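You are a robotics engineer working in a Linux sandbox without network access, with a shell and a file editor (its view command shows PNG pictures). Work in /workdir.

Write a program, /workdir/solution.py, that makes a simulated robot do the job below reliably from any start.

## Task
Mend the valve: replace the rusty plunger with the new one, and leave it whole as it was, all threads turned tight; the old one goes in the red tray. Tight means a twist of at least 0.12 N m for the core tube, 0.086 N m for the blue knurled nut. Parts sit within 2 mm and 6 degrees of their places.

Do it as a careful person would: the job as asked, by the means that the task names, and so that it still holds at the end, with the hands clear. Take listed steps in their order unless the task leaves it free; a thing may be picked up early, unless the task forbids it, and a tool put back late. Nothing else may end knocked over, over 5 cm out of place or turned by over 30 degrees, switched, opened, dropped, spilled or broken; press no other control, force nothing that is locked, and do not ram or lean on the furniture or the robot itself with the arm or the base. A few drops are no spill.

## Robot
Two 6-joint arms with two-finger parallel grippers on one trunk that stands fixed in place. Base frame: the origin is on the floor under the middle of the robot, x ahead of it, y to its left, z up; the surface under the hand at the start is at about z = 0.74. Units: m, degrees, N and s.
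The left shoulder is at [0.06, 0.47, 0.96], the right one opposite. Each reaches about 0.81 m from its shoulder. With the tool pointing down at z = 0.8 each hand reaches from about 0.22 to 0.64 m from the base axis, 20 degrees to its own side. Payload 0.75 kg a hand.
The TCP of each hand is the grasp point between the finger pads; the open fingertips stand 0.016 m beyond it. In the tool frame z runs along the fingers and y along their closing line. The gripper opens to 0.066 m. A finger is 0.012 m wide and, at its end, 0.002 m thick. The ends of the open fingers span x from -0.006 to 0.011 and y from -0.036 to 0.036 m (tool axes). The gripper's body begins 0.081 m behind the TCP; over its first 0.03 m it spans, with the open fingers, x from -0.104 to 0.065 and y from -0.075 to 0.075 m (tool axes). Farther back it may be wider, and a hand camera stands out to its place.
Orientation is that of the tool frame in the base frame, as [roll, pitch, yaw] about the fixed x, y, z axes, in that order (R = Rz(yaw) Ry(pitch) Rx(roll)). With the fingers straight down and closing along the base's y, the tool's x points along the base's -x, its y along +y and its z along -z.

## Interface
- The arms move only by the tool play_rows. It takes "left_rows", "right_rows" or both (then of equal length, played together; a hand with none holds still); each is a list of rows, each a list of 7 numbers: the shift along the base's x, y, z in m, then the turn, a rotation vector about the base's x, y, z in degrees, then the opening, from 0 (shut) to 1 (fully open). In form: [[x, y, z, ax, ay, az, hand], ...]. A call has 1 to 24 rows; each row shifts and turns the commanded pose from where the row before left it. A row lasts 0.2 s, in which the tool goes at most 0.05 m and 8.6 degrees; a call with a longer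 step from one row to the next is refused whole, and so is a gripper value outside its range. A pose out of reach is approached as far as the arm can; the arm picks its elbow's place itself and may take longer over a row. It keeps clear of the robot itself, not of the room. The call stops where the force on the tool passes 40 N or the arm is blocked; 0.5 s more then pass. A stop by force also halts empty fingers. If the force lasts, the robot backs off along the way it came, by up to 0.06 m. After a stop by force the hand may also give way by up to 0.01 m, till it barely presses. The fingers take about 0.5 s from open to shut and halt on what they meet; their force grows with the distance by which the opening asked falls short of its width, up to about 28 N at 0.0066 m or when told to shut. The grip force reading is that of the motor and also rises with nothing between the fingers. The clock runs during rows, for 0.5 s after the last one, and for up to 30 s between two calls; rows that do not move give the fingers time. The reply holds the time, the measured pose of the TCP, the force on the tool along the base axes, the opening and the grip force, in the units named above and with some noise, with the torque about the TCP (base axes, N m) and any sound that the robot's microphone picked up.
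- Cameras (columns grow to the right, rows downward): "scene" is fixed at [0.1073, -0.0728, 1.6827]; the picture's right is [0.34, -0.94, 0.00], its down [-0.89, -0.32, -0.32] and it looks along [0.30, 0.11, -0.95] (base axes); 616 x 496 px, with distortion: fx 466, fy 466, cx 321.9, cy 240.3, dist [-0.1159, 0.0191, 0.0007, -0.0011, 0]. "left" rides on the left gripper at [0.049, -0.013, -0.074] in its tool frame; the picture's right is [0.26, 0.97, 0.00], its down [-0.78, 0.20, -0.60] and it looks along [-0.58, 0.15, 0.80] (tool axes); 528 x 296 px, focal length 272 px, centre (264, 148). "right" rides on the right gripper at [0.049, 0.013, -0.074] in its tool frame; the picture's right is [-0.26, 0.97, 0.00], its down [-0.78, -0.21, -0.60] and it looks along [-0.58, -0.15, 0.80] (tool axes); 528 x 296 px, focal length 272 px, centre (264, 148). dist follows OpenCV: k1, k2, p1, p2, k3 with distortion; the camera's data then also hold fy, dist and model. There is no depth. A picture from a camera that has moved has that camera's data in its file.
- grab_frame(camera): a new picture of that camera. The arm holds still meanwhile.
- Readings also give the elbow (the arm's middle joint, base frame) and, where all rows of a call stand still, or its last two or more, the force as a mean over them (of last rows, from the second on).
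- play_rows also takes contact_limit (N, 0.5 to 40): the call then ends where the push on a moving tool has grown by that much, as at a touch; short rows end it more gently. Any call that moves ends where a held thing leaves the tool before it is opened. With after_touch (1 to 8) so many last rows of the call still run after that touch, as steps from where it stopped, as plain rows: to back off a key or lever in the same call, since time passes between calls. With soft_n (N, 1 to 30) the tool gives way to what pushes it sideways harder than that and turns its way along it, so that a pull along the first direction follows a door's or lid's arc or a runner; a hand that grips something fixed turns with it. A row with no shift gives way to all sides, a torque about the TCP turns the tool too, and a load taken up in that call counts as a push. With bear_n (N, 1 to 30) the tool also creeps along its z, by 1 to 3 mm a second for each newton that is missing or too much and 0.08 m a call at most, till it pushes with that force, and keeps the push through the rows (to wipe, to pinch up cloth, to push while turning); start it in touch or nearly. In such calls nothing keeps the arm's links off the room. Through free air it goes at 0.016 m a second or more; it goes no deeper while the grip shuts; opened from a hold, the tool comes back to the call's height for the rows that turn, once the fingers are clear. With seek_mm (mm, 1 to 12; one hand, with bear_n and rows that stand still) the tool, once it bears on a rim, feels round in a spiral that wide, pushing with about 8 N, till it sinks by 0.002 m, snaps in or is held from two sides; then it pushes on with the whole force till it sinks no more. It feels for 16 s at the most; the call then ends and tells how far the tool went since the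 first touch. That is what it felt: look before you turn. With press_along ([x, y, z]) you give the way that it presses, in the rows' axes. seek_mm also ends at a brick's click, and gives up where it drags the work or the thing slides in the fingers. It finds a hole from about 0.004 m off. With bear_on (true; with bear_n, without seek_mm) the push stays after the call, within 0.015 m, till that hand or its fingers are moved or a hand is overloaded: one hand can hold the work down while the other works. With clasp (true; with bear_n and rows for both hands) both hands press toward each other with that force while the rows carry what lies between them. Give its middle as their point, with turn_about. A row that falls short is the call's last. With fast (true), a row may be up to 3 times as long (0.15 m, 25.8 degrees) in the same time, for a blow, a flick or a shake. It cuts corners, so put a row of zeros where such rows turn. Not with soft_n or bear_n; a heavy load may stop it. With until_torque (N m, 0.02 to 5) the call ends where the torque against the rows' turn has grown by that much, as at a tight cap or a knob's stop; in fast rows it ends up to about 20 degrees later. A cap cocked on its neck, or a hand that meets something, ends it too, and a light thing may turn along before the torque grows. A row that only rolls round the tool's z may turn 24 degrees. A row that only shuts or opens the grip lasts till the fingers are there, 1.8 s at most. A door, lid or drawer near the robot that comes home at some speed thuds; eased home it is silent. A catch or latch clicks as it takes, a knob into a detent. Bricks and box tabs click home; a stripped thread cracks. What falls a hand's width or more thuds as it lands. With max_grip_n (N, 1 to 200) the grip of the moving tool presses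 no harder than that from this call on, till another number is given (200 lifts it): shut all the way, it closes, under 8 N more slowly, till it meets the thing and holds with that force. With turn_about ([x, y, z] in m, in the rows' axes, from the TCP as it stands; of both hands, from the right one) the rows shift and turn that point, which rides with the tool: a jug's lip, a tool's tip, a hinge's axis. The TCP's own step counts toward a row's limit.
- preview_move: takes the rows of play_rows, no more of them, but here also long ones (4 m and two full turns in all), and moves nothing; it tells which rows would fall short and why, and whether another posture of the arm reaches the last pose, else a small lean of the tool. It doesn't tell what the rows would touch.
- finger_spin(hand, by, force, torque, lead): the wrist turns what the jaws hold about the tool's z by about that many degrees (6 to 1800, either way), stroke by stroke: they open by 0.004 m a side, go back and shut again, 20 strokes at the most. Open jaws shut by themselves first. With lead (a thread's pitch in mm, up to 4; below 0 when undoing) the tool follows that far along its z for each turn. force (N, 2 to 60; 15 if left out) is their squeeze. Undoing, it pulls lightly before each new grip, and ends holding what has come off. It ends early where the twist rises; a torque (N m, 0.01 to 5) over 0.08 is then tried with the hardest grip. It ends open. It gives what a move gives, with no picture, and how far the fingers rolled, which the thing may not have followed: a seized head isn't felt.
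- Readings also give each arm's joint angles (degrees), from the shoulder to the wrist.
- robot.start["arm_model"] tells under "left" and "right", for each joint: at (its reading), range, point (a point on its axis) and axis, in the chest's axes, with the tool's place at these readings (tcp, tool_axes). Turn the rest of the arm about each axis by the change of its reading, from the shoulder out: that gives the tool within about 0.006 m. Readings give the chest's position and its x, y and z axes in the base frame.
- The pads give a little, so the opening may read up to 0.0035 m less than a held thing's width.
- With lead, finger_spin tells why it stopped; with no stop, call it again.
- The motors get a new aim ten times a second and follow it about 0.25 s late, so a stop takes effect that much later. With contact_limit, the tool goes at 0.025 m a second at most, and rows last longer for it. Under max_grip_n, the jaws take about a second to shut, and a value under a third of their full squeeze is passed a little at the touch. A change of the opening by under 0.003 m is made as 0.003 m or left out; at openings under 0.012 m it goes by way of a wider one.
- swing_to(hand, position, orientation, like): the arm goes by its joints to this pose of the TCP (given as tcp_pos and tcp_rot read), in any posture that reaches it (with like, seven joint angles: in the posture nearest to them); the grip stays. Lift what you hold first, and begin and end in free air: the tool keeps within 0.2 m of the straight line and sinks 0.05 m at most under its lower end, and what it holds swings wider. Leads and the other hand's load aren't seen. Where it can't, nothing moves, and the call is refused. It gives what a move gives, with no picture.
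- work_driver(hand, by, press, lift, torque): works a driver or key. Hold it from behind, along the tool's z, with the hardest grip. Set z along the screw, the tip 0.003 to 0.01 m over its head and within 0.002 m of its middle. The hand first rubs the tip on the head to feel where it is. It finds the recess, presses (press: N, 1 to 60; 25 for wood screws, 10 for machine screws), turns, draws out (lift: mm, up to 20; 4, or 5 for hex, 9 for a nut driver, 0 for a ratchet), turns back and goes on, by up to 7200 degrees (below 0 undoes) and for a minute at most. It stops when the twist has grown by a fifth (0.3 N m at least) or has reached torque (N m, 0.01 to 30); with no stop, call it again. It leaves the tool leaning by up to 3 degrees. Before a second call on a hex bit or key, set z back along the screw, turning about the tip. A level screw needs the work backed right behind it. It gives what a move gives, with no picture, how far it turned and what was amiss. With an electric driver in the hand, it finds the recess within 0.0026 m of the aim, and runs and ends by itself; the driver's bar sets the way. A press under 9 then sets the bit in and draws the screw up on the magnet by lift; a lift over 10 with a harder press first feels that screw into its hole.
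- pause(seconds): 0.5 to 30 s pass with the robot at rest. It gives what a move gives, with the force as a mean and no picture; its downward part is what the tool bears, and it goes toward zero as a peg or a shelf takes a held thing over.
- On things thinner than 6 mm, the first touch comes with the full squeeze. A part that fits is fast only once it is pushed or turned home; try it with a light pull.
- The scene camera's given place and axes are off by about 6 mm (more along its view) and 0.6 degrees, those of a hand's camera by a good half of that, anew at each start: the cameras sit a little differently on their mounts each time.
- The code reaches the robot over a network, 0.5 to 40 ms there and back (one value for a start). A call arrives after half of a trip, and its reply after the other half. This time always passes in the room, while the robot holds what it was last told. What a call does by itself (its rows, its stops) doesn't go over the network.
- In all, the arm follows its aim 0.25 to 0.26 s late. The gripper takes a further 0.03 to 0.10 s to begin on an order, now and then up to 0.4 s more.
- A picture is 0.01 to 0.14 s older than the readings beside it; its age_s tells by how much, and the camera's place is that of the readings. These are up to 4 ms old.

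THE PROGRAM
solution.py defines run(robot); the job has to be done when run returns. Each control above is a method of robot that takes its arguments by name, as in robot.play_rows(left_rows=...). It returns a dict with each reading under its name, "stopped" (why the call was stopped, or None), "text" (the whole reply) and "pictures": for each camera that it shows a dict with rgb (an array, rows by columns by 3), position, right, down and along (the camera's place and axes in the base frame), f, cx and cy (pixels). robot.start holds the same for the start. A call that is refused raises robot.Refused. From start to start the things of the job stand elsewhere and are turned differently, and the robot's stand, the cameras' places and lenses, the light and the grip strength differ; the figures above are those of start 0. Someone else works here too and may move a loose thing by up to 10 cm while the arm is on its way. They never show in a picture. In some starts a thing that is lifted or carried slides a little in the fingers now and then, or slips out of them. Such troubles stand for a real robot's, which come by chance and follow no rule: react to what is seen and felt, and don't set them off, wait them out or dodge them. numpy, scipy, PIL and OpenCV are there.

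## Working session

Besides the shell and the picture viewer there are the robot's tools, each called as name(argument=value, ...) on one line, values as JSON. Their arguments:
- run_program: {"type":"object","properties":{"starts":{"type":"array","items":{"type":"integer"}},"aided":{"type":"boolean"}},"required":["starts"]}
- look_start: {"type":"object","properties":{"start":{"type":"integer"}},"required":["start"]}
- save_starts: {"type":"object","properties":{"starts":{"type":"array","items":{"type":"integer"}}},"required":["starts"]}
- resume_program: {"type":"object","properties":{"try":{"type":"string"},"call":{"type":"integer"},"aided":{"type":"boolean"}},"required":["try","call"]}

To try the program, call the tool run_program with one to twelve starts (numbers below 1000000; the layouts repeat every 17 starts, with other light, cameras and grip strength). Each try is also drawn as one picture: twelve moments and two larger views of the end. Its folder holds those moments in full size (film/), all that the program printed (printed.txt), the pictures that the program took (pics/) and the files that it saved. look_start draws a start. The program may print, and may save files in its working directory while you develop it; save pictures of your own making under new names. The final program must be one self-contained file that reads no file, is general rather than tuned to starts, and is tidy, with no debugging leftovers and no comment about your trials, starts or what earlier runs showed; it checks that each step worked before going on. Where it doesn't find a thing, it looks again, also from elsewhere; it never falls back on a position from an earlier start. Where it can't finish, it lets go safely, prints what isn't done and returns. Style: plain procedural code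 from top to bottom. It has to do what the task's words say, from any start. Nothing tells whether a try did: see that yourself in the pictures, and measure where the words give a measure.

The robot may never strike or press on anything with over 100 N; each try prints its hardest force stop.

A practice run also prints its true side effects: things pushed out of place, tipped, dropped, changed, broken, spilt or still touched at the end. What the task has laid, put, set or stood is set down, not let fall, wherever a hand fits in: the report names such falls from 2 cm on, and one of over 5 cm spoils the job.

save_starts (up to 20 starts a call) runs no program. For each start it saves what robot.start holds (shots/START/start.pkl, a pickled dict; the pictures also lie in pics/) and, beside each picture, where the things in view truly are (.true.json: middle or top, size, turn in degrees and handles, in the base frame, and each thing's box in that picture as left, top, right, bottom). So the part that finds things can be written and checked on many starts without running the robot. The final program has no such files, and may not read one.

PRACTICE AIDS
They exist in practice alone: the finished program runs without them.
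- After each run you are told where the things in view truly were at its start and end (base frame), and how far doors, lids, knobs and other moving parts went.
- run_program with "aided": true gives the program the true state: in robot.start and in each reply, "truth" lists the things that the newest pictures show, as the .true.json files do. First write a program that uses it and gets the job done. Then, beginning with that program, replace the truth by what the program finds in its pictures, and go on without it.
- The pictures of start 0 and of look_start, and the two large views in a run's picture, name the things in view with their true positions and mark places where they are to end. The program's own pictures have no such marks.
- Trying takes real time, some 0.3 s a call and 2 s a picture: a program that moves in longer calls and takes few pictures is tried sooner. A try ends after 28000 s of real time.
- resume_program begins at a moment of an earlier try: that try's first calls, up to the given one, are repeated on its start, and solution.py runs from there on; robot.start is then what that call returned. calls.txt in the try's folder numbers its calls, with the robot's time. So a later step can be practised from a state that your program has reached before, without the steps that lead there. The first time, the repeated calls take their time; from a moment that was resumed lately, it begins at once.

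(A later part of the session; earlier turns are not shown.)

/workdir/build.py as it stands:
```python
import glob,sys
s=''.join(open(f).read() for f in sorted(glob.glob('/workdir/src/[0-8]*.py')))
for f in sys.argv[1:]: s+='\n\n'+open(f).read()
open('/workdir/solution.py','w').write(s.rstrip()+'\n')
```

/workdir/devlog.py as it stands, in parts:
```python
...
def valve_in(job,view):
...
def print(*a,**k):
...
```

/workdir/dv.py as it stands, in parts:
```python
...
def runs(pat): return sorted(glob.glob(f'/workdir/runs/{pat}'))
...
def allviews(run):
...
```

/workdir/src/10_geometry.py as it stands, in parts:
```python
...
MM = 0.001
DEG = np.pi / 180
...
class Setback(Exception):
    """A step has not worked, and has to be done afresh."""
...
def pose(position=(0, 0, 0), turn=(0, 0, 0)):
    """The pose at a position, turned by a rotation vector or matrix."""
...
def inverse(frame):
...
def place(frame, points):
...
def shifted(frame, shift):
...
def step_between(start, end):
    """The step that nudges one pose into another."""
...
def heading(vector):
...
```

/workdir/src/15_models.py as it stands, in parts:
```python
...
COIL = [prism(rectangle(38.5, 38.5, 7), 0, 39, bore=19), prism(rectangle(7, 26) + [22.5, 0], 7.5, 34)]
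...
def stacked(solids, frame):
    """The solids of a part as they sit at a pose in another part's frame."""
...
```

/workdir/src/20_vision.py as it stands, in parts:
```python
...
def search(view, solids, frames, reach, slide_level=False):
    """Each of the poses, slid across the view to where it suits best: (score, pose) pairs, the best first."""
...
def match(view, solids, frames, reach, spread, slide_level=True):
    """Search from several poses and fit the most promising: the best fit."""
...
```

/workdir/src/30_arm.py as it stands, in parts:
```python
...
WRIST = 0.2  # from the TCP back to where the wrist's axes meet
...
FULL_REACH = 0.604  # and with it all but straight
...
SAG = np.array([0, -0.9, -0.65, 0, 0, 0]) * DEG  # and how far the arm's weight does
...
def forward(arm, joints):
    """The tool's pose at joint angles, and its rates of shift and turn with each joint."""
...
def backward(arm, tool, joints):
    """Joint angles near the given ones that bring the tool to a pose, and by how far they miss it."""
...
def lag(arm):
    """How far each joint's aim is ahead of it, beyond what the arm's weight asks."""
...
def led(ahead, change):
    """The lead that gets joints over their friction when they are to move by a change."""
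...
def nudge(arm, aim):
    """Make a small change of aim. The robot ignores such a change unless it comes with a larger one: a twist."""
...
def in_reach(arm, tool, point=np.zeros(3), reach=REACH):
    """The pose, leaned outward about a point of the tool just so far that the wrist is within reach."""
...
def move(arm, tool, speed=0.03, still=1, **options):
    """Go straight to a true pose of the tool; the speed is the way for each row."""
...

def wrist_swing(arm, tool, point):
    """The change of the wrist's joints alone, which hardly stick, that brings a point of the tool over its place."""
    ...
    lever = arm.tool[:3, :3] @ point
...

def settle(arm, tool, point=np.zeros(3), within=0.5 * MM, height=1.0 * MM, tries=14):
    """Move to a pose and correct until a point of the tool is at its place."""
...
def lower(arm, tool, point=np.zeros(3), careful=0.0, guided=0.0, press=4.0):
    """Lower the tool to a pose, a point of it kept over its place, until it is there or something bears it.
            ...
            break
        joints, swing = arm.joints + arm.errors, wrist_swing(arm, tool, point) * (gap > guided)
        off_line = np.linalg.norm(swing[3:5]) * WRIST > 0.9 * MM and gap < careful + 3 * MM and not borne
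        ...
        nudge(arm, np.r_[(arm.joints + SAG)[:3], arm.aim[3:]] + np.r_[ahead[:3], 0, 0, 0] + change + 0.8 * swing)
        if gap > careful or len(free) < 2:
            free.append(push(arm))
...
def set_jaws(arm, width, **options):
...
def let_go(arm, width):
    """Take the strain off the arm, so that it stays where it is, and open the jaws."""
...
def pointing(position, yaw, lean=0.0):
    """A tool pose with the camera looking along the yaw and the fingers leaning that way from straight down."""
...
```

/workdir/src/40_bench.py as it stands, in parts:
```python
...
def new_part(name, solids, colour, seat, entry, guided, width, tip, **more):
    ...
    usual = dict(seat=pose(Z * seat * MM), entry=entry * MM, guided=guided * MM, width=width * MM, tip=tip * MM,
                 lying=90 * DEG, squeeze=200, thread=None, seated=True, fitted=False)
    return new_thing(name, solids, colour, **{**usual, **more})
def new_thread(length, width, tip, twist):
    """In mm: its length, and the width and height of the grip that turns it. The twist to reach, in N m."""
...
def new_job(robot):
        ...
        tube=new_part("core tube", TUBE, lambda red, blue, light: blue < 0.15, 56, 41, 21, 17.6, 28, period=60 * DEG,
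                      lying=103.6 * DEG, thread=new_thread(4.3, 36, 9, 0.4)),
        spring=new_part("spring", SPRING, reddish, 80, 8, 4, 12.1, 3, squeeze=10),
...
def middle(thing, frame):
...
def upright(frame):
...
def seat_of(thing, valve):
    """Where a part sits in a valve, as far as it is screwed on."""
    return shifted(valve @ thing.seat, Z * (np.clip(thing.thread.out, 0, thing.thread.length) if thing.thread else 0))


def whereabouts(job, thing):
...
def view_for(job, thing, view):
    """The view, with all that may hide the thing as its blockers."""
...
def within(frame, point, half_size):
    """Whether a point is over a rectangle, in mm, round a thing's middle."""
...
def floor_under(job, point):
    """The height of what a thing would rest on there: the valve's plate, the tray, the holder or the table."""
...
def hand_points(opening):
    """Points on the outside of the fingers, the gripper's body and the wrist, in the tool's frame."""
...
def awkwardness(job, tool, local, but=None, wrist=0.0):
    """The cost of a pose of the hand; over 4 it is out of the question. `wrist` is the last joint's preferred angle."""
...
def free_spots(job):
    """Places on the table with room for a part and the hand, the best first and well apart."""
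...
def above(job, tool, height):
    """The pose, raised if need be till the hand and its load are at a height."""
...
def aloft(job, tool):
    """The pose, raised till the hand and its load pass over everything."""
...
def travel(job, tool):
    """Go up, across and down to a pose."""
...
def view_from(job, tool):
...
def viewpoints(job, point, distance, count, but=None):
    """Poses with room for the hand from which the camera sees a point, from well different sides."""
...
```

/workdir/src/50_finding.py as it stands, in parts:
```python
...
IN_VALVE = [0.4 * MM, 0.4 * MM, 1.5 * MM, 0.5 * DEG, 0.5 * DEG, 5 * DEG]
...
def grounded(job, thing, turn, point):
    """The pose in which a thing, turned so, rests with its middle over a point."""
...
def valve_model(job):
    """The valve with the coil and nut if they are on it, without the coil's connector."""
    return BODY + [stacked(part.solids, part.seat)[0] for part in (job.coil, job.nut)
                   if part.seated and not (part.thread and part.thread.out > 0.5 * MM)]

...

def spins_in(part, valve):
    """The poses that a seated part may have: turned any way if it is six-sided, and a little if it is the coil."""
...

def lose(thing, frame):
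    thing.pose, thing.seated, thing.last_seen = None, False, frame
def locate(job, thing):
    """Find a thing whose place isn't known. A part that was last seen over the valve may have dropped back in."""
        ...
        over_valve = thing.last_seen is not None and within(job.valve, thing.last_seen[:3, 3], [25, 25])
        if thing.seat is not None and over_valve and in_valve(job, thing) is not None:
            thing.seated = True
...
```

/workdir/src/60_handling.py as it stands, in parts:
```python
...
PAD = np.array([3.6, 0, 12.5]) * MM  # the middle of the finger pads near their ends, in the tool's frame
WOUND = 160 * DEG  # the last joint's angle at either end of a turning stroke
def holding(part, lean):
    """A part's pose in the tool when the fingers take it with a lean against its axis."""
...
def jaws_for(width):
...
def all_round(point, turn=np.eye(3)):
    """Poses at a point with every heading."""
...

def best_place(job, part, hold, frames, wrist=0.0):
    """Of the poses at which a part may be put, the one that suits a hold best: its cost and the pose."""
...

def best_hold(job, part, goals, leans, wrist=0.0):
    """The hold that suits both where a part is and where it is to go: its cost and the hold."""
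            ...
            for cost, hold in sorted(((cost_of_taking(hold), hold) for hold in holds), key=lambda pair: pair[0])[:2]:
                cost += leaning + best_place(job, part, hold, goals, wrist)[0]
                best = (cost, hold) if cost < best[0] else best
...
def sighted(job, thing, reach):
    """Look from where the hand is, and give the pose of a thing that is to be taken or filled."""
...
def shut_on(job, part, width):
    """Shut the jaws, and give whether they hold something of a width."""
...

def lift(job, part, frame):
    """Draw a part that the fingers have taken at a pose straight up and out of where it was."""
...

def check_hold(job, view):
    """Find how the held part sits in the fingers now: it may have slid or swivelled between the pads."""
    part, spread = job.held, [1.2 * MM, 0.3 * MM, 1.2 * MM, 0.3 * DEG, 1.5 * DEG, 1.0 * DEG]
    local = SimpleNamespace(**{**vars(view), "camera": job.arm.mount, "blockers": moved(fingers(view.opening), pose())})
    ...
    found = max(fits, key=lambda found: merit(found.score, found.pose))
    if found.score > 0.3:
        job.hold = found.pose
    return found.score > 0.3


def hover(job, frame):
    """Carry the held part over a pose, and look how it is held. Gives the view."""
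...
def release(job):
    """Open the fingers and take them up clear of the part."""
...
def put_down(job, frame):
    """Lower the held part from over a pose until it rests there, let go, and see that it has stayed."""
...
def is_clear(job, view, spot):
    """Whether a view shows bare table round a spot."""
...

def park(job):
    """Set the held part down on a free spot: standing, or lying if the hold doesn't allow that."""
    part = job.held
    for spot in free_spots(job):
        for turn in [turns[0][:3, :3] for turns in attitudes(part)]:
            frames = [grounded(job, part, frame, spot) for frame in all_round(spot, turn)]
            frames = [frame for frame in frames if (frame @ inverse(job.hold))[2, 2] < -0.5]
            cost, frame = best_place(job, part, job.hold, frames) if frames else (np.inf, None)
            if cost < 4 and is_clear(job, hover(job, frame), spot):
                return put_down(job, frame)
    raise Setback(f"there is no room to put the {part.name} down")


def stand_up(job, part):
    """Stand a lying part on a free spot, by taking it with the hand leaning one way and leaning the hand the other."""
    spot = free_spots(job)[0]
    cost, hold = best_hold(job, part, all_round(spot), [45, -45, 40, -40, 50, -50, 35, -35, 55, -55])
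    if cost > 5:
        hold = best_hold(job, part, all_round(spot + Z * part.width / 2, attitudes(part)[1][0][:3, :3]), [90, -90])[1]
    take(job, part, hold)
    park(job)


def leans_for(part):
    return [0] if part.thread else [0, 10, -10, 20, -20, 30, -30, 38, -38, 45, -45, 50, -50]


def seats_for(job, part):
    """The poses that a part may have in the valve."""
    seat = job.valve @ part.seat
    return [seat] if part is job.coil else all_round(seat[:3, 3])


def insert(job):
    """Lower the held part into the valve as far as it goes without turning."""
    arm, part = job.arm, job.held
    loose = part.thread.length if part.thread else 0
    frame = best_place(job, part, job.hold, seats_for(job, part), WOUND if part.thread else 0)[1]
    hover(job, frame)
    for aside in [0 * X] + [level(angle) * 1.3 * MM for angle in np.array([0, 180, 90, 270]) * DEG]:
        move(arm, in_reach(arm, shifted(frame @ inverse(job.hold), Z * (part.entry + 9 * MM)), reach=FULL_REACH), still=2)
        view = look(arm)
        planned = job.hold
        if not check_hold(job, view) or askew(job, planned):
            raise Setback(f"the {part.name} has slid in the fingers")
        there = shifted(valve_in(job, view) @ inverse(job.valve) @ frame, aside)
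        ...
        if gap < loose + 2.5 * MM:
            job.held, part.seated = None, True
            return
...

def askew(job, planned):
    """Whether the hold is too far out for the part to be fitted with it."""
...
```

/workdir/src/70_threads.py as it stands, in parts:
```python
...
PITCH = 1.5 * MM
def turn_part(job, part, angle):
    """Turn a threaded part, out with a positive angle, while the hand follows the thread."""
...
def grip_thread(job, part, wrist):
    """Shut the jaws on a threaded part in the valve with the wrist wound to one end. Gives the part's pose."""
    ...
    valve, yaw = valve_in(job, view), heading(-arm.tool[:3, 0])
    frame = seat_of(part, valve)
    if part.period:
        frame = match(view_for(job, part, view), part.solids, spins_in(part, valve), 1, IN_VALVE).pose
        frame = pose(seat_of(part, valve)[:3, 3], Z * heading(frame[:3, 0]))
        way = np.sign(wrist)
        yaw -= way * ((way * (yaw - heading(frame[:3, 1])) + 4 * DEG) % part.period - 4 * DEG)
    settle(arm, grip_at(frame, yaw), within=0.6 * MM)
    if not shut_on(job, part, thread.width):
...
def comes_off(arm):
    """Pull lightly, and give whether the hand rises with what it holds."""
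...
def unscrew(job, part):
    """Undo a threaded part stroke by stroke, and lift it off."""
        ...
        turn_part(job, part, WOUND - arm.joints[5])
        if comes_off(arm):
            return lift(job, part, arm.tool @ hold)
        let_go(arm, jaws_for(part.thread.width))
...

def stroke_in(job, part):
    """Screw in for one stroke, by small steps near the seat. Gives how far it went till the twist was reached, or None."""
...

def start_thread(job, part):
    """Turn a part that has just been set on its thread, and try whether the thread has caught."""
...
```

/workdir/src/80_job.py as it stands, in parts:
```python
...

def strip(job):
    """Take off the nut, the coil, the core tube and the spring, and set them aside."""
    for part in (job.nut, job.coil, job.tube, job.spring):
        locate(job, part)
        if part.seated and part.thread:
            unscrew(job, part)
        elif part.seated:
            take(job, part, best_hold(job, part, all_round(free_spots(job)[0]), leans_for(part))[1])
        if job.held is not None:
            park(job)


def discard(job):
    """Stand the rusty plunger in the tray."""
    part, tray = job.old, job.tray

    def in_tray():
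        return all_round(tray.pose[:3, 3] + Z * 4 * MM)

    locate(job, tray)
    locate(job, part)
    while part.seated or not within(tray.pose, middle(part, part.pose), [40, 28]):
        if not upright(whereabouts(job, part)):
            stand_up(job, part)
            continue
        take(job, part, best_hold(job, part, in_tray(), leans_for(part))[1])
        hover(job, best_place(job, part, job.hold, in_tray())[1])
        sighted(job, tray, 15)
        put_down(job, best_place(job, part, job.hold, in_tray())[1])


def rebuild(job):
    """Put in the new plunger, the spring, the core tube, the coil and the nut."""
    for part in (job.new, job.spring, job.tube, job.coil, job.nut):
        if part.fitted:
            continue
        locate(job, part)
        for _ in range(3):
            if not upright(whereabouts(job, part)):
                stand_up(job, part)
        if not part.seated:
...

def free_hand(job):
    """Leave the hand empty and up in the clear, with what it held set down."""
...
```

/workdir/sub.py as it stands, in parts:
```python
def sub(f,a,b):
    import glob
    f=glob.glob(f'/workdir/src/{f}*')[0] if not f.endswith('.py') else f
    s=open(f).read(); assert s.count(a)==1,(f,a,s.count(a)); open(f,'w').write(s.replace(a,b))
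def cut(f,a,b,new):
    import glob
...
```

View /workdir/v/a.png

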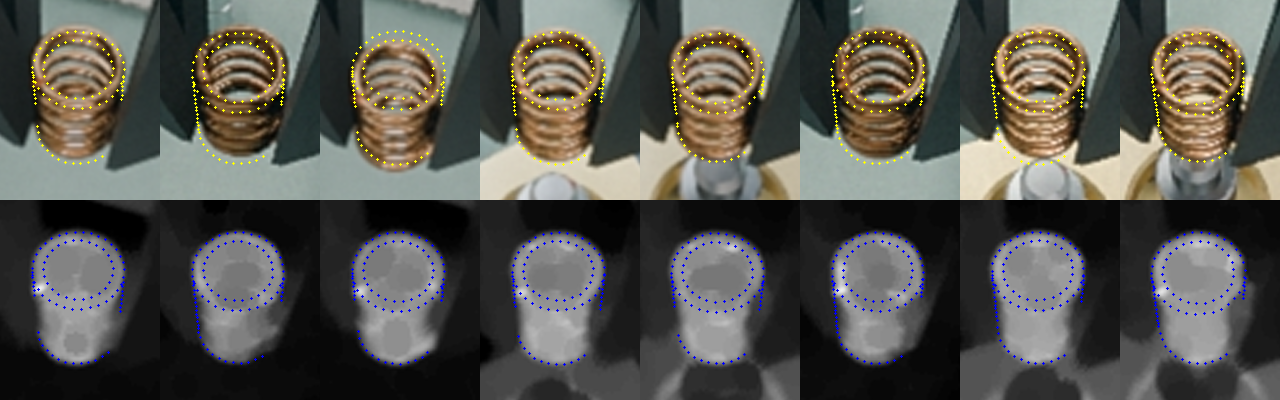

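```bash
cd /workdir && python - <<'E'
from sub import *
sub('60','''    if found.score > 0.3:
        job.hold = found.pose
    return found.score > 0.3
''','''    if found.score > 0.22:
        job.hold = found.pose
    return found.score > 0.22
''')
E
python build.py devlog.py
```

```text
(no output)
```

run_program(starts=[1,3], aided=true)

```text
start 1: the program ran to its end; ended at 1356 s after 1059 calls; force stops 0; side effects: none; picture: runs/034_start1/film.png
truly, at the start (base frame, m): new plunger middle [0.475, 0.166, 0.763], turned -125.0 degrees; black coil middle [0.375, 0.151, 0.834], turned -90.0 degrees; core tube middle [0.375, 0.155, 0.83], turned -90.0 degrees; blue knurled nut middle [0.375, 0.155, 0.86], turned -90.0 degrees; reject tray top [0.449, 0.016, 0.744], turned -129.0 degrees; plunger holder middle [0.345, -0.035, 0.75], turned -90.0 degrees; red tray middle [0.449, 0.016, 0.752], turned -129.0 degrees; red lead middle [0.283, -0.311, 0.745]; blue lead middle [0.313, -0.323, 0.746]
truly, at the end (base frame, m): black coil middle [0.375, 0.151, 0.834], turned -90.0 degrees; core tube middle [0.375, 0.155, 0.83], turned -71.0 degrees; blue knurled nut middle [0.375, 0.155, 0.86], turned -49.0 degrees; rusty plunger middle [0.45, 0.015, 0.767], turned -90.0 degrees; reject tray top [0.449, 0.016, 0.744], turned -129.0 degrees; red tray middle [0.449, 0.016, 0.752], turned -129.0 degrees; blue lead middle [0.313, -0.323, 0.746]; plunger holder middle [0.345, -0.035, 0.75], turned -90.0 degrees; blue plug middle [0.336, -0.373, 0.747], turned -90.0 degrees; red lead middle [0.283, -0.311, 0.745]; red plug middle [0.336, -0.419, 0.747], turned -90.0 degrees; valve leaflet middle [0.673, 0.138, 0.873], turned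 -94.0 degrees
Setback: the coil is not where it was
Setback: the coil doesn't go in
The valve is mended.

start 3: the program ran to its end; ended at 1213 s after 933 calls; force stops 0; side effects: none; picture: runs/034_start3/film.png
truly, at the start (base frame, m): new plunger middle [0.307, 0.199, 0.763], turned 118.0 degrees; black coil middle [0.375, 0.201, 0.834], turned -90.0 degrees; core tube middle [0.375, 0.205, 0.83], turned -90.0 degrees; blue knurled nut middle [0.375, 0.205, 0.86], turned -90.0 degrees; reject tray top [0.446, 0.058, 0.744], turned 113.0 degrees; plunger holder middle [0.345, 0.015, 0.75], turned -90.0 degrees; red tray middle [0.446, 0.058, 0.752], turned 113.0 degrees; red lead middle [0.283, -0.261, 0.745]; blue lead middle [0.313, -0.273, 0.746]; blue plug middle [0.336, -0.323, 0.747], turned -90.0 degrees
truly, at the end (base frame, m): black coil middle [0.375, 0.201, 0.834], turned -86.0 degrees; core tube middle [0.375, 0.205, 0.83], turned -64.0 degrees; blue knurled nut middle [0.375, 0.205, 0.86], turned -64.0 degrees; rusty plunger middle [0.447, 0.058, 0.767], turned -105.0 degrees; reject tray top [0.446, 0.058, 0.744], turned 113.0 degrees; red tray middle [0.446, 0.058, 0.752], turned 113.0 degrees; blue plug middle [0.336, -0.323, 0.747], turned -90.0 degrees; plunger holder middle [0.345, 0.015, 0.75], turned -90.0 degrees; red plug middle [0.336, -0.369, 0.747], turned -90.0 degrees; blue lead middle [0.313, -0.273, 0.746]; red lead middle [0.283, -0.261, 0.745]; valve leaflet middle [0.678, 0.197, 0.873], turned -99.0 degrees
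Setback: the core tube is not where it was
The valve is mended.
```

```bash
cd /workdir; cat > tw.py <<'E'
import sys,re,glob
for run in sorted(glob.glob(f'/workdir/runs/{sys.argv[1]}*')):
    t=open(run+'/dev.txt').read().split('\n'); S=[]; cur=None
    for l in t:
        if '> stroke_in' in l: cur=[l.split()[2],[]]; S.append(cur); ind=len(l)-len(l.lstrip())
        elif cur and len(l)-len(l.lstrip())<=ind: cur=None
        elif cur:
            m=re.search(r'\[ *(\S+) +(\S+) +(\S+) *\] q6 (\S+) .*Tz (\S+) op (\S+) (\S+)',l)
            if m: cur[1].append([float(x) for x in m.groups()])
    for n in ('core','nut'):
        for _,r in [s for s in S if s[0]==n][-int(sys.argv[2]):]:
            r2=r[-int(sys.argv[3]):]
            print(run[-8:],n,len(r),'q6 %d..%d'%(r2[0][3],r2[-1][3]),' '.join('%d'%round(x[4]*100) for x in r2),'| d %.1f'%(((r2[0][0]-r2[-1][0])**2+(r2[0][1]-r2[-1][1])**2)**.5),'grip',r2[-1][6])
E
python tw.py 034 3 30; for s in 1 3; do grep -B12 '#####' runs/034_start$s/dev.txt | grep -v -e '^ *\. ' -e 'look ' | cut -c1-130; done
```

```text
4_start1 core 23 q6 87..-160 4 8 12 15 14 5 12 11 1 8 9 8 7 12 7 11 11 12 6 6 11 8 8 | d 1.6 grip 29.8
4_start1 core 35 q6 99..-57 7 7 8 9 7 11 11 8 16 12 11 16 11 8 12 12 13 6 11 16 25 29 27 30 30 32 28 29 57 94 | d 1.0 grip 30.2
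4_start1 core 1 q6 119..119 74 | d 0.0 grip 30.4
4_start1 nut 12 q6 106..-160 10 12 6 6 11 6 10 13 5 8 10 6 | d 0.8 grip 30.4
4_start1 nut 45 q6 48..-125 9 8 8 9 4 6 4 9 6 8 7 10 10 6 8 3 11 11 11 7 13 15 26 21 23 20 32 14 26 28 | d 0.8 grip 30.0
4_start1 nut 2 q6 154..152 38 38 | d 0.4 grip 30.0
4_start3 core 30 q6 86..-160 7 15 6 12 10 10 5 9 9 12 2 7 6 8 6 11 8 8 9 6 4 8 9 8 13 11 11 10 9 10 | d 0.4 grip 32.8
4_start3 core 27 q6 134..4 13 11 9 9 12 5 7 5 7 9 8 11 10 6 10 11 21 22 22 25 27 28 28 31 31 66 89 | d 0.2 grip 33.3
4_start3 core 1 q6 122..122 97 | d 0.0 grip 33.1
4_start3 nut 12 q6 106..-160 11 7 3 8 7 8 12 11 7 11 9 9 | d 0.5 grip 32.8
4_start3 nut 40 q6 84..-109 7 8 6 10 -1 10 8 8 9 9 9 9 3 9 9 10 9 9 1 5 10 8 4 8 8 10 15 23 24 27 | d 0.9 grip 33.2
4_start3 nut 3 q6 152..144 12 29 30 | d 0.1 grip 32.9
  = best_hold coil 0 -> (1.14, <[ 3.6  0.  30. ] z[   0    0 -100] y180>)
  > take coil <[ 3.6  0.  30. ] z[   0    0 -100] y180> call 645
    = convincing fit 0.68 m0.56 n77 <[277.3  68.5 741. ] z[  0   2 100] y-89> -> True
    = convincing fit 0.02 m0.00 n183 <[279.6  69.5 741. ] z[  0   2 100] y-89> -> False
  ! take the coil is not where it was
! rebuild the coil is not where it was
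##### Setback: the coil is not where it was call 651
--
    < lower 0.04131
  ! insert the coil doesn't go in
! rebuild the coil doesn't go in
##### Setback: the coil doesn't go in call 776
    = valve 0.68 n361 [ 0.1 -0.   0.   0.1 -0.1 -0.1]
    = match fit 0.67 m0.00 n37 <[390.3 208.9 819.3] z[  0   0 100] y91>
  < in_valve <[ 0.1 -0.6 78.8] z[  0   0 100] y-0>
  = best_hold core tube 2.793 -> (0.2835, <[-0.  0. 44.] z[   0    0 -100] y-90>)
  > take core tube <[-0.  0. 44.] z[   0    0 -100] y-90> call 488
    = convincing fit 0.04 m-0.00 n137 <[278.9 111.1 739.5] z[  1   0 100] y180> -> False
  ! take the core tube is not where it was
! rebuild the core tube is not where it was
##### Setback: the core tube is not where it was call 492
```

```bash
cd /workdir && sed -n '/> rebuild/,$p' runs/034_start1/dev.txt | sed -n '/> take coil/,/> in_valve coil/p' | grep -v 'look ' | grep -v -e '^ *\. ' | cut -c1-130 | head -50;  sed -n '/> rebuild/,$p' runs/034_start1/dev.txt | sed -n '/> take coil/,/> in_valve coil/p' | sed -n '/> insert/,/< lower/p' | cut -c1-100 | head -32; grep -A1 -e '> in_valve' -e match runs/034_start3/dev.txt | grep -e match | tail -22| cut -c1-90
```

```text
  > take coil <[ 3.6  0.  30. ] z[   0    0 -100] y180> call 645
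    = convincing fit 0.68 m0.56 n77 <[277.3  68.5 741. ] z[  0   2 100] y-89> -> True
    = convincing fit 0.02 m0.00 n183 <[279.6  69.5 741. ] z[  0   2 100] y-89> -> False
  ! take the coil is not where it was
! rebuild the coil is not where it was
##### Setback: the coil is not where it was call 651
> free_hand  call 651
> rebuild  call 652
  > hunt coil call 652
    > recognise coil call 665
      = leads coil -> fit 0.61 m0.36 n391 <[293.1 133.6 740.7] z[  0  -1 100] y-89>
      = leads coil -> fit 0.59 m0.48 n280 <[293.  132.9 740.2] z[  0   0 100] y-88> | fit 0.13 m0.03 n82 <[145.1  61.9 766.5] z[10
      = convincing fit 0.59 m0.48 n280 <[293.  132.9 740.2] z[  0   0 100] y-88> -> True
    < recognise True
  = best_hold coil 0 -> (2.961, <[-8.1  0.  27.5] z[ 62   0 -79] y180>)
  > take coil <[-8.1  0.  27.5] z[ 62   0 -79] y180> call 673
    = convincing fit 0.68 m0.63 n72 <[292.9 132.4 740.5] z[  0   0 100] y-89> -> True
    = convincing fit 0.57 m0.52 n134 <[293.5 131.9 741. ] z[  0   0 100] y-89> -> True
    > lower <[293.6 121.3 767.6] z[ -1  62 -79] y91> call 681
    < lower -0.0003398
    = shut_on coil 0.0385 -> True
  > insert  call 691
    = hold coil True <[-2.7  0.1 28.9] z[ 52   1 -86] y180> chg [5.  0.3 1.7 0.  7.1 0.2]
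    = hold coil True <[-2.6  0.1 28.8] z[ 51   1 -86] y180> chg [ 0.2 -0.  -0.1  0.1  0.2 -0.1]
    = valve 0.61 n110 [-0.3 -0.1 -0.1  0.  -0.   0. ]
    > lower <[379.2 140.9 840.4] z[  2  51 -86] y90> call 697
    < lower 0.04132
    = hold coil True <[-2.6  0.  28.8] z[ 52   1 -86] y180> chg [-0.  -0.  -0.   0.  -0.1  0. ]
    = valve 0.67 n80 [-0.3 -0.  -0.   0.  -0.   0. ]
    > lower <[380.5 141.  840.4] z[  2  52 -86] y90> call 713
    < lower 0.04145
    = hold coil True <[-2.8  0.  28.8] z[ 52   1 -86] y180> chg [-0.2 -0.   0.  -0.  -0.2  0.1]
    = valve 0.64 n80 [-0.2 -0.1  0.   0.  -0.   0. ]
    > lower <[378.  140.9 840.5] z[  2  52 -86] y90> call 729
    < lower 0.04116
    = hold coil True <[-2.7  0.  28.7] z[ 52   1 -86] y180> chg [ 0.1 -0.  -0.1  0.   0.1 -0.1]
    = valve 0.61 n104 [-0.4  0.  -0.1  0.   0.   0. ]
    > lower <[379.1 142.3 840.3] z[  2  52 -86] y90> call 741
    < lower 0.03865
    = hold coil True <[-2.6  0.  28.8] z[ 51   1 -86] y180> chg [ 0.1 -0.   0.  -0.   0.2  0.1]
    = valve 0.66 n73 [ 0.  -0.1 -0.2  0.   0.   0.1]
    > lower <[379.6 139.6 840.2] z[  2  51 -86] y90> call 758
    < lower 0.04131
  ! insert the coil doesn't go in
! rebuild the coil doesn't go in
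##### Setback: the coil doesn't go in call 776
> free_hand  call 776
  > park  call 778
    = hold coil True <[-2.3 -0.  28.8] z[ 50   2 -86] y180> chg [ 0.3 -0.   0.1  0.   0.8  0.1]
    = is_clear  -> True
  > insert  call 691
    .  930.2 [293.7 121.7 910.1] q6 -24 F [0.8, -0.1, -5.0] Tz -0.01 op 0.0378 29.9  
    .  931.8 [381.2 141.1 911.4] q6 -36 F [-6.5, 6.5, -2.6] Tz 0.05 op 0.0378 29.9  
    .  932.7 [380.  143.3 907.1] q6 -36 F [1.2, -0.6, 0.4] Tz -0.02 op 0.0378 29.6  
    look 70 call 695
    = hold coil True <[-2.7  0.1 28.9] z[ 52   1 -86] y180> chg [5.  0.3 1.7 0.  7.1 0.2]
    .  934.3 [379.1 143.  893.7] q6 -34 F [5.5, -7.6, -3.2] Tz -0.02 op 0.0378 29.9  
    look 71 call 697
    = hold coil True <[-2.6  0.1 28.8] z[ 51   1 -86] y180> chg [ 0.2 -0.  -0.1  0.1  0.2 -0.1]
    = valve 0.61 n110 [-0.3 -0.1 -0.1  0.  -0.   0. ]
    > lower <[379.2 140.9 840.4] z[  2  51 -86] y90> call 697
      .  935.8 [379.  142.  892.9] q6 -34 F [4.3, -6.8, -3.5] Tz 0.05 op 0.0378 29.5  
      .  936.9 [378.6 141.9 892.8] q6 -34 F [0.0, -1.2, -3.3] Tz -0.01 op 0.0378 30.0  
      .  938.0 [379.5 140.7 891.9] q6 -34 F [2.9, -3.5, -3.6] Tz 0.03 op 0.0378 30.4  
      .  939.1 [379.  141.6 891.7] q6 -34 F [2.5, -4.7, -1.0] Tz 0.1 op 0.0378 30.0  
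      .  940.2 [378.2 142.3 889.7] q6 -33 F [-1.4, 1.4, -1.9] Tz 0.06 op 0.0378 29.9  
      .  941.4 [379.2 141.1 887.6] q6 -33 F [3.5, -5.1, -1.2] Tz 0.09 op 0.0378 29.3  
      .  942.5 [378.7 141.4 887.4] q6 -33 F [1.3, -1.8, -1.6] Tz 0.07 op 0.0378 29.8  
      .  943.6 [378.4 141.9 885.4] q6 -33 F [0.8, -1.0, -1.5] Tz 0.06 op 0.0378 30.1  
      .  944.7 [379.2 141.5 884.8] q6 -33 F [1.4, -2.2, -0.5] Tz 0.08 op 0.0378 29.9  
      .  945.8 [378.7 142.4 883.6] q6 -33 F [1.8, -2.0, -0.8] Tz 0.1 op 0.0378 29.4  
      .  947.0 [379.  141.6 882.8] q6 -33 F [1.8, -3.0, -1.8] Tz 0.06 op 0.0378 29.8  
      .  948.1 [379.1 142.1 881.9] q6 -33 F [-0.4, 0.5, -0.1] Tz 0.03 op 0.0378 30.2  
      .  949.2 [379.1 142.2 881.8] q6 -33 F [1.5, -0.9, 2.9] Tz 0.04 op 0.0378 29.7  
      .  950.3 [379.3 142.4 881.8] q6 -32 F [0.6, -0.4, 4.8] Tz 0.06 op 0.0378 30.5  
    < lower 0.04132
  > insert  call 812
    .  1062.6 [280.8  67.  909.1] q6 28 F [0.2, 0.0, -3.9] Tz -0.03 op 0.0378 29.8  
    .  1066.3 [379.7 144.4 910.9] q6 -37 F [4.9, -5.8, -1.0] Tz 0.05 op 0.0378 29.8  
    .  1067.4 [381.  148.3 909.2] q6 -37 F [5.1, -6.5, -3.0] Tz 0.07 op 0.0378 30.3  
    look 80 call 816
    = hold coil True <[-2.1  0.1 28.5] z[ 36   0 -93] y-179> chg [ 0.5 -0.  -0.7  0.  -2.3  0.4]
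    = match fit 0.73 m0.00 n369 <[364.2 226.3 730. ] z[  6  -2 100] y94>
    = match fit 0.73 m0.00 n465 <[388.8 214.4 740.6] z[  0   0 100] y94>
    = match fit 0.62 m0.00 n505 <[388.8 208.7 740.3] z[  1   0 100] y90>
    = match fit 0.64 m0.00 n413 <[390.9 208.3 740.5] z[  0   0 100] y90>
    = match fit 0.66 m0.00 n432 <[390.2 208.9 741.4] z[  0   0 100] y90>
    = match fit 0.64 m0.00 n509 <[390.  208.9 740.6] z[  0   0 100] y91>
    = match fit 0.66 m0.00 n592 <[390.  209.  740.8] z[  0   0 100] y91>
      = match fit 0.75 m0.00 n300 <[390.3 209.3 796.5] z[  1   0 100] y91>
      = match fit 0.74 m0.00 n273 <[390.4 209.3 797.5] z[  1   0 100] y87>
      = match fit 0.74 m0.00 n281 <[390.4 209.3 798.8] z[  1   0 100] y87>
      = match fit 0.75 m0.00 n290 <[390.5 209.2 800.1] z[  1   0 100] y88>
    = match fit 0.70 m0.00 n42 <[390.  208.9 781.9] z[  0   0 100] y91>
    = match fit 0.67 m0.00 n37 <[390.3 208.9 819.3] z[  0   0 100] y91>
      = match fit 0.69 m0.00 n303 <[390.8 208.9 799.5] z[  1  -1 100] y87>
      = match fit 0.66 m0.00 n319 <[390.6 209.  798. ] z[  1  -1 100] y70>
      = match fit 0.68 m0.00 n319 <[390.4 209.1 797. ] z[  1  -1 100] y70>
      = match fit 0.62 m0.00 n293 <[390.7 209.  796.3] z[  1  -1 100] y56>
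    = match fit 0.71 m0.00 n137 <[389.3 208.9 795.5] z[  0   0 100] y55>
    = match fit 0.65 m0.00 n168 <[389.3 209.5 816.2] z[ -1   0 100] y-86>
    = match fit 0.74 m0.00 n74 <[389.1 208.5 853.7] z[  0   0 100] y89>
```

```bash
cd /workdir && sed -n '/> rebuild/,$p' runs/034_start3/dev.txt | sed -n '/> take coil/,/< in_valve/p' | sed -n '/> insert/,$p' | cut -c1-100 | awk 'NR<12||NR>26' | head -40; cat > t24.py <<'E'
from dv import *
for run in runs('034*'):
  for k,job,v in allviews(run):
    if job.coil.seated and v.stack[0]=='rebuild' or k in (6,7):
        W=valve_in(job,v); f=match(view_for(job,job.coil,v),COIL,spins_in(job.coil,W),1,IN_VALVE)
        print(k,v.stack[-1],'%.2f'%f.score,'%.1f'%(heading((inverse(W@job.coil.seat)@f.pose)[:3,0])/DEG),v.truth['black coil']['yaw'],end=' | ')
  print()
E
python t24.py
```

```text
  > insert  call 705
    .  944.1 [519.6 205.3 910.8] q6 -72 F [-0.6, -0.8, -4.9] Tz 0.06 op 0.038 33.1  
    .  946.0 [392.7 202.5 918.9] q6 -47 F [4.9, -3.7, -2.3] Tz -0.02 op 0.038 33.1  
    .  946.9 [388.5 204.2 914.2] q6 -47 F [1.9, -0.9, 0.2] Tz 0.04 op 0.038 33.5  
    look 69 call 709
    = hold coil True <[ 3.1 -0.4 27.2] z[   0    1 -100] y-179> chg [-0.3 -0.3 -0.3  0.1  0.1  0.7]
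    .  948.3 [389.5 206.  902. ] q6 -47 F [0.4, 0.1, 0.7] Tz -0.05 op 0.038 33.4  
    look 70 call 711
    = hold coil True <[ 3.1 -0.5 27.1] z[   0    1 -100] y-179> chg [ 0.1 -0.1 -0.1  0.   0.1  0.3]
    = valve 0.77 n62 [-0.5  0.5  0.2 -0.  -0.  -0. ]
    > lower <[389.6 206.3 841.7] z[   1    0 -100] y92> call 711
      .  966.5 [389.2 206.6 867. ] q6 -46 F [2.3, -2.4, 0.8] Tz 0.09 op 0.038 32.9  
      .  967.6 [389.7 206.7 865.7] q6 -45 F [1.2, -1.9, 1.1] Tz 0.07 op 0.038 32.6  
      .  968.8 [389.4 206.7 863. ] q6 -46 F [2.0, -1.4, 0.8] Tz 0.01 op 0.038 33.0  
      .  969.9 [389.5 206.6 861.6] q6 -46 F [1.0, -1.8, 0.9] Tz 0.12 op 0.038 32.8  
      .  971.1 [389.6 206.5 860.3] q6 -46 F [2.1, -2.3, 0.8] Tz 0.04 op 0.038 33.1  
      .  972.2 [389.5 206.7 859. ] q6 -46 F [2.6, -3.1, 1.3] Tz 0.12 op 0.038 33.1  
      .  973.3 [389.6 206.8 858. ] q6 -46 F [2.8, -2.3, 0.6] Tz 0.09 op 0.038 33.1  
      .  974.4 [389.8 206.6 856.2] q6 -46 F [0.4, -1.4, 0.2] Tz 0.07 op 0.038 32.8  
      .  975.5 [389.6 206.7 854.7] q6 -45 F [2.6, -2.2, 0.6] Tz 0.1 op 0.038 33.2  
      .  976.6 [389.6 206.5 853.2] q6 -46 F [2.6, -2.5, 1.2] Tz 0.08 op 0.038 33.3  
      .  977.9 [389.7 206.5 852.1] q6 -46 F [2.2, -2.3, 0.6] Tz 0.02 op 0.038 32.4  
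      .  979.0 [389.7 206.8 850.9] q6 -46 F [2.0, -2.9, 0.6] Tz 0.06 op 0.038 33.0  
      .  980.1 [389.8 206.6 849.5] q6 -46 F [2.4, -1.7, 1.1] Tz 0.07 op 0.038 33.0  
      .  981.2 [389.4 206.5 848.5] q6 -46 F [1.9, -3.5, 1.2] Tz 0.08 op 0.038 32.7  
      .  982.4 [389.5 206.5 847.1] q6 -46 F [1.8, -1.8, 1.2] Tz 0.01 op 0.038 32.8  
      .  983.5 [389.7 206.7 845.7] q6 -46 F [2.4, -2.4, 1.8] Tz 0.14 op 0.038 33.7  
      .  984.6 [389.7 206.4 844.5] q6 -46 F [2.3, -2.0, 1.3] Tz 0.09 op 0.038 33.2  
      .  985.8 [389.6 206.7 843.1] q6 -46 F [2.2, -3.2, 0.9] Tz 0.09 op 0.038 32.8  
      .  986.9 [389.7 206.7 842.9] q6 -46 F [0.8, -2.3, 5.2] Tz 0.11 op 0.038 32.9  
      .  988.0 [389.8 206.7 842.9] q6 -46 F [0.8, -1.1, 7.6] Tz 0.09 op 0.038 33.0  
    < lower 0.001188
  .  989.1 [389.8 206.3 842.8] q6 -45 F [-1.1, 0.6, -2.5] Tz 0.07 op 0.038 33.2  
  .  990.2 [389.9 206.3 842.8] q6 -45 F [-0.8, 1.2, -0.9] Tz 0.09 op 0.0568 0.0  
  .  991.5 [389.9 205.9 861.1] q6 -45 F [-0.4, 0.5, -3.3] Tz -0.05 op 0.0568 0.1  
  > in_valve coil call 749
    .  992.7 [391.  204.7 899.4] q6 -45 F [-0.5, -0.3, -3.3] Tz -0.02 op 0.0568 0.0  
    .  995.2 [366.  218.2 900.5] q6 4 F [5.4, -3.1, -0.2] Tz -0.05 op 0.0568 0.0  
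    .  996.1 [365.4 219.4 898.4] q6 4 F [0.1, -0.7, 1.4] Tz -0.08 op 0.0568 0.1  
    look 71 call 753
6 study_valve 0.39 0.9 -90.0 | 7 study_valve 0.47 -1.8 -90.0 | 82 in_valve 0.61 1.1 -89.0 | 83 take 0.81 1.2 -89.0 | 84 take 0.00 -30.0 -89.0 | 85 insert 0.62 -0.1 -89.0 | 86 insert 0.58 -0.2 -89.0 | 87 grip_thread 0.61 0.0 -89.0 | 88 grip_thread 0.60 -0.1 -89.0 | 89 grip_thread 0.60 -0.0 -89.0 | 90 grip_thread 0.58 0.0 -89.0 | 91 grip_thread 0.57 -0.1 -89.0 | 92 grip_thread 0.60 0.0 -89.0 | 93 grip_thread 0.60 -0.8 -90.0 | 94 in_valve 0.62 0.3 -90.0 | 
6 study_valve 0.50 1.2 -90.0 | 7 study_valve 0.45 -0.6 -90.0 | 71 in_valve 0.65 3.1 -87.0 | 72 take 0.75 3.0 -87.0 | 73 take 0.00 -30.0 -87.0 | 74 insert 0.65 2.1 -87.0 | 75 insert 0.68 2.0 -87.0 | 76 grip_thread 0.67 1.9 -87.0 | 77 grip_thread 0.66 2.0 -87.0 | 78 grip_thread 0.63 1.9 -87.0 | 79 grip_thread 0.63 2.0 -87.0 | 80 grip_thread 0.63 2.0 -87.0 | 81 grip_thread 0.65 1.8 -87.0 | 82 grip_thread 0.64 1.9 -87.0 | 83 in_valve 0.61 4.6 -86.0 | 
```

```bash
cd /workdir && python - <<'E'
from sub import *
# arm: yaw is corrected too, longer guided steps
cut('30','def wrist_swing','def settle','''def wrist_swing(arm, tool, point, sideways=True):
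    """The change of the wrist's joints alone, which hardly stick, that sets the heading and a point of the tool right."""
    rates = forward(arm, arm.joints + arm.errors)[1][:, 3:]
    lever = arm.tool[:3, :3] @ point
    across = (rates[:3] + np.cross(rates[3:].T, lever).T)[:2]
    miss = np.r_[(place(tool, point) - place(arm.tool, point))[:2] * sideways, 0.2 * step_between(arm.tool, tool)[5]]
    return np.r_[0, 0, 0, np.linalg.lstsq(np.r_[across, 0.2 * rates[5:]], miss, rcond=0.05)[0]]


''')
cut('30','        joints, swing = arm.joints','        if gap > careful','''        joints, swing = arm.joints + arm.errors, wrist_swing(arm, tool, point, gap > guided)
        off_line = np.linalg.norm(swing[3:5]) * WRIST > 0.9 * MM and gap < careful + 3 * MM and not borne
        drop = np.clip((gap - careful) / 2, 1.2 * MM, 6 * MM) if gap > guided else np.clip(gap / 4, 1.2 * MM, 3 * MM)
        change = backward(arm, shifted(arm.tool, -Z * min(gap, drop) * (0.3 if off_line else 1)), joints)[0] - joints
        aim = np.r_[(arm.joints + SAG + led(lag(arm), change))[:3], arm.aim[3:]]
        nudge(arm, aim + change + 0.8 * swing)
''')
sub('40','''    """Where a part sits in a valve, as far as it is screwed on."""
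    return shifted(valve @ thing.seat, Z * (np.clip(thing.thread.out, 0, thing.thread.length) if thing.thread else 0))
''','''    """Where a part sits in a valve, as far as it is turned and screwed on."""
    out = np.clip(thing.thread.out, 0, thing.thread.length) if thing.thread else 0
    return valve @ thing.seat @ pose(Z * out, Z * thing.spin)
''')
sub('40','thread=None, seated=True','thread=None, spin=0.0, seated=True')
cut('50','def spins_in','def lose','''def match_seated(job, part, view, valve):
    """Fit a part at its seat, turned any way, and note how it is turned. Gives whether it is there."""
    seat = seat_of(part, valve)
    guesses = [seat @ pose(turn=Z * spin) for spin in np.arange(0, max(part.period, 0.1), 6 * DEG)]
    found = match(view_for(job, part, view), part.solids, guesses, 1, IN_VALVE)
    there = found.score > 0.42 and np.linalg.norm(found.pose[:3, 3] - seat[:3, 3]) < 3 * MM
    if there:
        part.spin = heading((inverse(valve @ part.seat) @ found.pose)[:3, 0])
    return there


def in_valve(job, part):
    """Look whether a part sits in the valve."""
    for tool in viewpoints(job, middle(part, seat_of(part, job.valve)), 0.16, 2, part):
        view = view_from(job, tool)
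        if match_seated(job, part, view, valve_in(job, view)):
            return True
    return False


''')
sub('50','and in_valve(job, thing) is not None:','and in_valve(job, thing):')
sub('50','''[stacked(part.solids, part.seat)[0] for part in (job.coil, job.nut)
                   if part.seated and not (part.thread and part.thread.out > 0.5 * MM)]''','''[stacked(part.solids, seat_of(part, pose()))[0] for part in (job.coil, job.nut)
                   if part.seated and not (part.thread and part.thread.out > 0.5 * MM)]''')
cut('70','    frame = seat_of(part, valve)\n','        way = np','''    if part.period:
        match_seated(job, part, view, valve)
''')
sub('70','''        yaw -= way * ((way * (yaw - heading(frame[:3, 1])) + 4 * DEG) % part.period - 4 * DEG)
''','''        yaw -= way * ((way * (yaw - heading(seat_of(part, valve)[:3, 1])) + 4 * DEG) % part.period - 4 * DEG)
    frame = seat_of(part, valve)
''')
sub('70','within=0.6 * MM','within=0.7 * MM')
sub('70','''        if comes_off(arm):
            return lift(job, part, arm.tool @ hold)''','''        if comes_off(arm):
            return lift(job, part, hold)''')
sub('70','lift(job, part, arm.tool @ hold)','lift(job, part, hold)')
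cut('70','def stroke_in','def start_thread','''def stroke_in(job, part, nearly_tight):
    """Screw in for one stroke, by small steps near the seat. Gives how far it went till the twist was reached, or None."""
    arm, thread = job.arm, part.thread
    first, centre, twists = arm.joints[5], arm.tool[:2, 3], [0, 0]
    while arm.joints[5] > 2 * DEG - WOUND and np.linalg.norm(arm.tool[:2, 3] - centre) < 5 * MM:
        far = thread.out > 1.3 * MM
        step = 2 * DEG if twists[-1] > 0.07 or nearly_tight else 55 * DEG if far else 7 * DEG
        turn_part(job, part, -min(step, arm.joints[5] + WOUND))
        reading = arm.reply[arm.hand + "_torque"][2]
        twists.append(reading - np.median(thread.idle))
        if far:
            thread.idle.append(reading)
        if min(twists[-2:]) > thread.twist or twists[-1] > thread.twist + 0.15:
            return first - arm.joints[5]
    return None


def tighten(job, part):
    """Screw a part in till a fresh grip meets the twist at once."""
    went = None
    for _ in range(int(part.thread.length / PITCH * 2) + 6):
        grip_thread(job, part, WOUND)
        went = stroke_in(job, part, went is not None)
        let_go(job.arm, jaws_for(part.thread.width))
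        if went is not None and went < 15 * DEG:
            part.thread.out = 0.0
            return
    raise Setback(f"the {part.name} doesn't come tight")


def slacken(job, part):
    grip_thread(job, part, -WOUND)
    turn_part(job, part, np.pi)
    let_go(job.arm, jaws_for(part.thread.width))


''')
sub('40','new_thread(4.3, 36, 9, 0.4)','new_thread(4.3, 36, 9, 0.3)')
cut('60','def best_place','def best_hold','''def best_place(job, part, holds, frames, wrist=0.0):
    """Of the poses at which a part may be put, the one that suits some holds best: its cost and the pose."""
    points = hand_points(jaws_for(part.width))
    costs = [max(awkwardness(job, frame @ inverse(hold), points, part, wrist) for hold in holds) for frame in frames]
    return min(costs), frames[np.argmin(costs)]


''')
sub('60','best_place(job, part, hold, goals, wrist)','best_place(job, part, [hold], goals, wrist)')
cut('60','def lift','def check_hold','''def lift(job, part, hold):
    """Draw a part that the fingers have taken with a hold straight up and out of where it was."""
    arm, rise = job.arm, part.entry + 6 * MM if part.seated else 12 * MM
    lose(part, arm.tool @ hold)
    job.held, job.hold = part, shifted(hold, -Y * middle(part, hold)[1])
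    move(arm, shifted(arm.tool, Z * rise), speed=6 * MM)


def grasp(job, part, hold):
    """Shut the fingers on a part, looking at it on the way down. Gives the hold as it has turned out."""
    arm, frame = job.arm, whereabouts(job, part)
    travel(job, aloft(job, frame @ inverse(hold)))
    set_jaws(arm, jaws_for(part.width))
    if not part.seated:
        frame = sighted(job, part, 15)
    move(arm, above(job, frame @ inverse(hold), place(frame, part.corners)[:, 2].max() + 10 * MM), still=2)
    frame = sighted(job, part, 8)
    tool = above(job, frame @ inverse(hold), floor_under(job, frame[:3, 3]) + 1 * MM)
    if lower(arm, in_reach(arm, tool, PAD, FULL_REACH), PAD) > 4 * MM:
        raise Setback(f"the fingers met something on their way down to the {part.name}")
    if not shut_on(job, part, part.width):
        lose(part, frame)
        raise Setback(f"the fingers missed the {part.name}")
    return shifted(hold, middle(part, inverse(arm.tool) @ frame) - middle(part, hold))


def take(job, part, hold):
    lift(job, part, grasp(job, part, hold))


''')
sub('60','[1.2 * MM, 0.3 * MM, 1.2 * MM, 0.3 * DEG, 1.5 * DEG, 1.0 * DEG]','[1.2 * MM, 0.3 * MM, 1.2 * MM, 0.2 * DEG, 1.5 * DEG, 0.1 * DEG]')
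cut('60','def park','def leans_for','''def park(job):
    """Set the held part down on a free spot: standing, or lying if the hold doesn't allow that."""
    part, choices = job.held, []
    standing = job.hold[2, 2] < -0.5
    straight = holding(part, 0) @ pose(turn=Z * (heading(job.hold[1, :2]) - np.pi / 2) * -1)
    for rank, spot in enumerate(free_spots(job)):
        turn = np.eye(3) if standing else (pointing(spot, 0) @ job.hold)[:3, :3]
        frames = [grounded(job, part, frame, spot) for frame in all_round(spot, turn)]
        cost, frame = best_place(job, part, [job.hold, straight] if standing else [job.hold], frames)
        choices.append((cost + 0.15 * rank, spot, frame))
    for cost, spot, frame in sorted(choices, key=lambda choice: choice[0]):
        if cost < 5 and is_clear(job, hover(job, frame), spot):
            return put_down(job, frame)
    raise Setback(f"there is no room to put the {part.name} down")


def shift(job, part):
    """Move a part that is awkward to take to a free spot, and stand it up there if it lies.

    To stand it up, the hand leans one way as it takes the part and the other way as it sets it down.
    """
    spot = free_spots(job)[0]
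    standing = upright(part.pose)
    cost, hold = best_hold(job, part, all_round(spot), LEANS if standing else [45, -45, 40, -40, 50, -50, 55, -55])
    if cost > 5 and not standing:
        hold = best_hold(job, part, all_round(spot + Z * part.width / 2, part.pose[:3, :3]), [90, -90])[1]
    take(job, part, hold)
    park(job)


def fetch(job, part, goals, leans, wrist=0.0):
    """Pick a part up with a hold that suits its goal, shifting it first where that needs it."""
    for shifts in range(4):
        if upright(whereabouts(job, part)):
            cost, hold = best_hold(job, part, goals, leans, wrist)
            tool = whereabouts(job, part) @ inverse(hold)
            if part.seated or shifts and cost < 6 or awkwardness(job, tool, hand_points(jaws_for(part.width)), part) < 2.2:
                return take(job, part, hold)
        shift(job, part)
    raise Setback(f"the {part.name} can't be taken the right way")


''')
cut('60','def leans_for','def seats_for','')
sub('60','WOUND = ','LEANS = [0, 10, -10, 20, -20, 30, -30, 38, -38, 45, -45, 50, -50]  # in degrees\nWOUND = ')
sub('60','best_place(job, part, job.hold, seats_for','best_place(job, part, [job.hold], seats_for')
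cut('60','        planned = job.hold','            raise Setback(f"the {part.name} has slid','        if not check_hold(job, view) or askew(job):\n')
sub('60','job.held, part.seated = None, True','job.held, part.seated, part.spin = None, True, heading((inverse(job.valve @ part.seat) @ frame)[:3, 0])')
cut('60','def askew',None,'''def square_coil(job):
    """Turn the coil on the tube to face the way it did at first."""
    coil, seat = job.coil, job.valve @ job.coil.seat
    hold = grasp(job, coil, best_hold(job, coil, [seat], [0])[1])
    there = job.arm.tool @ hold @ pose(turn=-Z * coil.spin)
    settle(job.arm, there @ inverse(hold), within=2 * MM, height=2 * MM, tries=3)
    nudge(job.arm, job.arm.aim + wrist_swing(job.arm, there @ inverse(hold), PAD, sideways=False))
    release(job)
''')
sub('60','def insert','''def askew(job):
    """Whether the held part has slid too far out of the hold that it was taken with to be fitted."""
    part, tilt = job.held, np.arccos(-job.hold[2, 2])
    if part.thread:
        return tilt > 5 * DEG or abs(middle(part, job.hold)[0]) > 2.5 * MM
    return tilt > 8 * DEG


def insert''')
cut('80','def strip','def free_hand','''def strip(job):
    """Take off the nut, the coil, the core tube and the spring, and set them aside."""
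    for part in (job.nut, job.coil, job.tube, job.spring):
        locate(job, part)
        if part.seated:
            if part.thread:
                unscrew(job, part)
            else:
                fetch(job, part, all_round(free_spots(job)[0]), [0])
            park(job)


def discard(job):
    """Stand the rusty plunger in the tray."""
    part, tray = job.old, job.tray

    def in_tray():
        return all_round(tray.pose[:3, 3] + Z * 4 * MM)

    locate(job, tray)
    locate(job, part)
    while part.seated or not within(tray.pose, middle(part, part.pose), [40, 28]):
        fetch(job, part, in_tray(), LEANS)
        hover(job, best_place(job, part, [job.hold], in_tray())[1])
        sighted(job, tray, 15)
        put_down(job, best_place(job, part, [job.hold], in_tray())[1])


def confirm(job, part):
    if not in_valve(job, part):
        lose(part, seat_of(part, job.valve))
        raise Setback(f"the {part.name} isn't in its place")


def refit(job, part):
    """Put a part into the valve, tighten it if it has a thread, and see that it sits right."""
    locate(job, part)
    if not part.seated:
        fetch(job, part, seats_for(job, part), [0], WOUND if part.thread else 0)
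        insert(job)
        if part.thread:
            start_thread(job, part)
        else:
            release(job)
    if part.thread:
        tighten(job, part)
    confirm(job, part)


def rebuild(job):
    """Put in the new plunger, the spring, the core tube, the coil and the nut."""
    for part in (job.new, job.spring, job.tube, job.coil, job.nut):
        if not part.fitted:
            refit(job, part)
            part.fitted = True
        for _ in range(3):
            if part in (job.coil, job.nut) and abs(job.coil.spin) > (4.5 if job.nut.seated else 2.0) * DEG:
                if job.nut.seated:
                    job.nut.fitted = False
                    slacken(job, job.nut)
                square_coil(job)
                confirm(job, job.coil)


''')
E
grep -n "straight" src/60_handling.py
```

```text
73:    """Draw a part that the fingers have taken with a hold straight up and out of where it was."""
168:    straight = holding(part, 0) @ pose(turn=Z * (heading(job.hold[1, :2]) - np.pi / 2) * -1)
172:        cost, frame = best_place(job, part, [job.hold, straight] if standing else [job.hold], frames)
```

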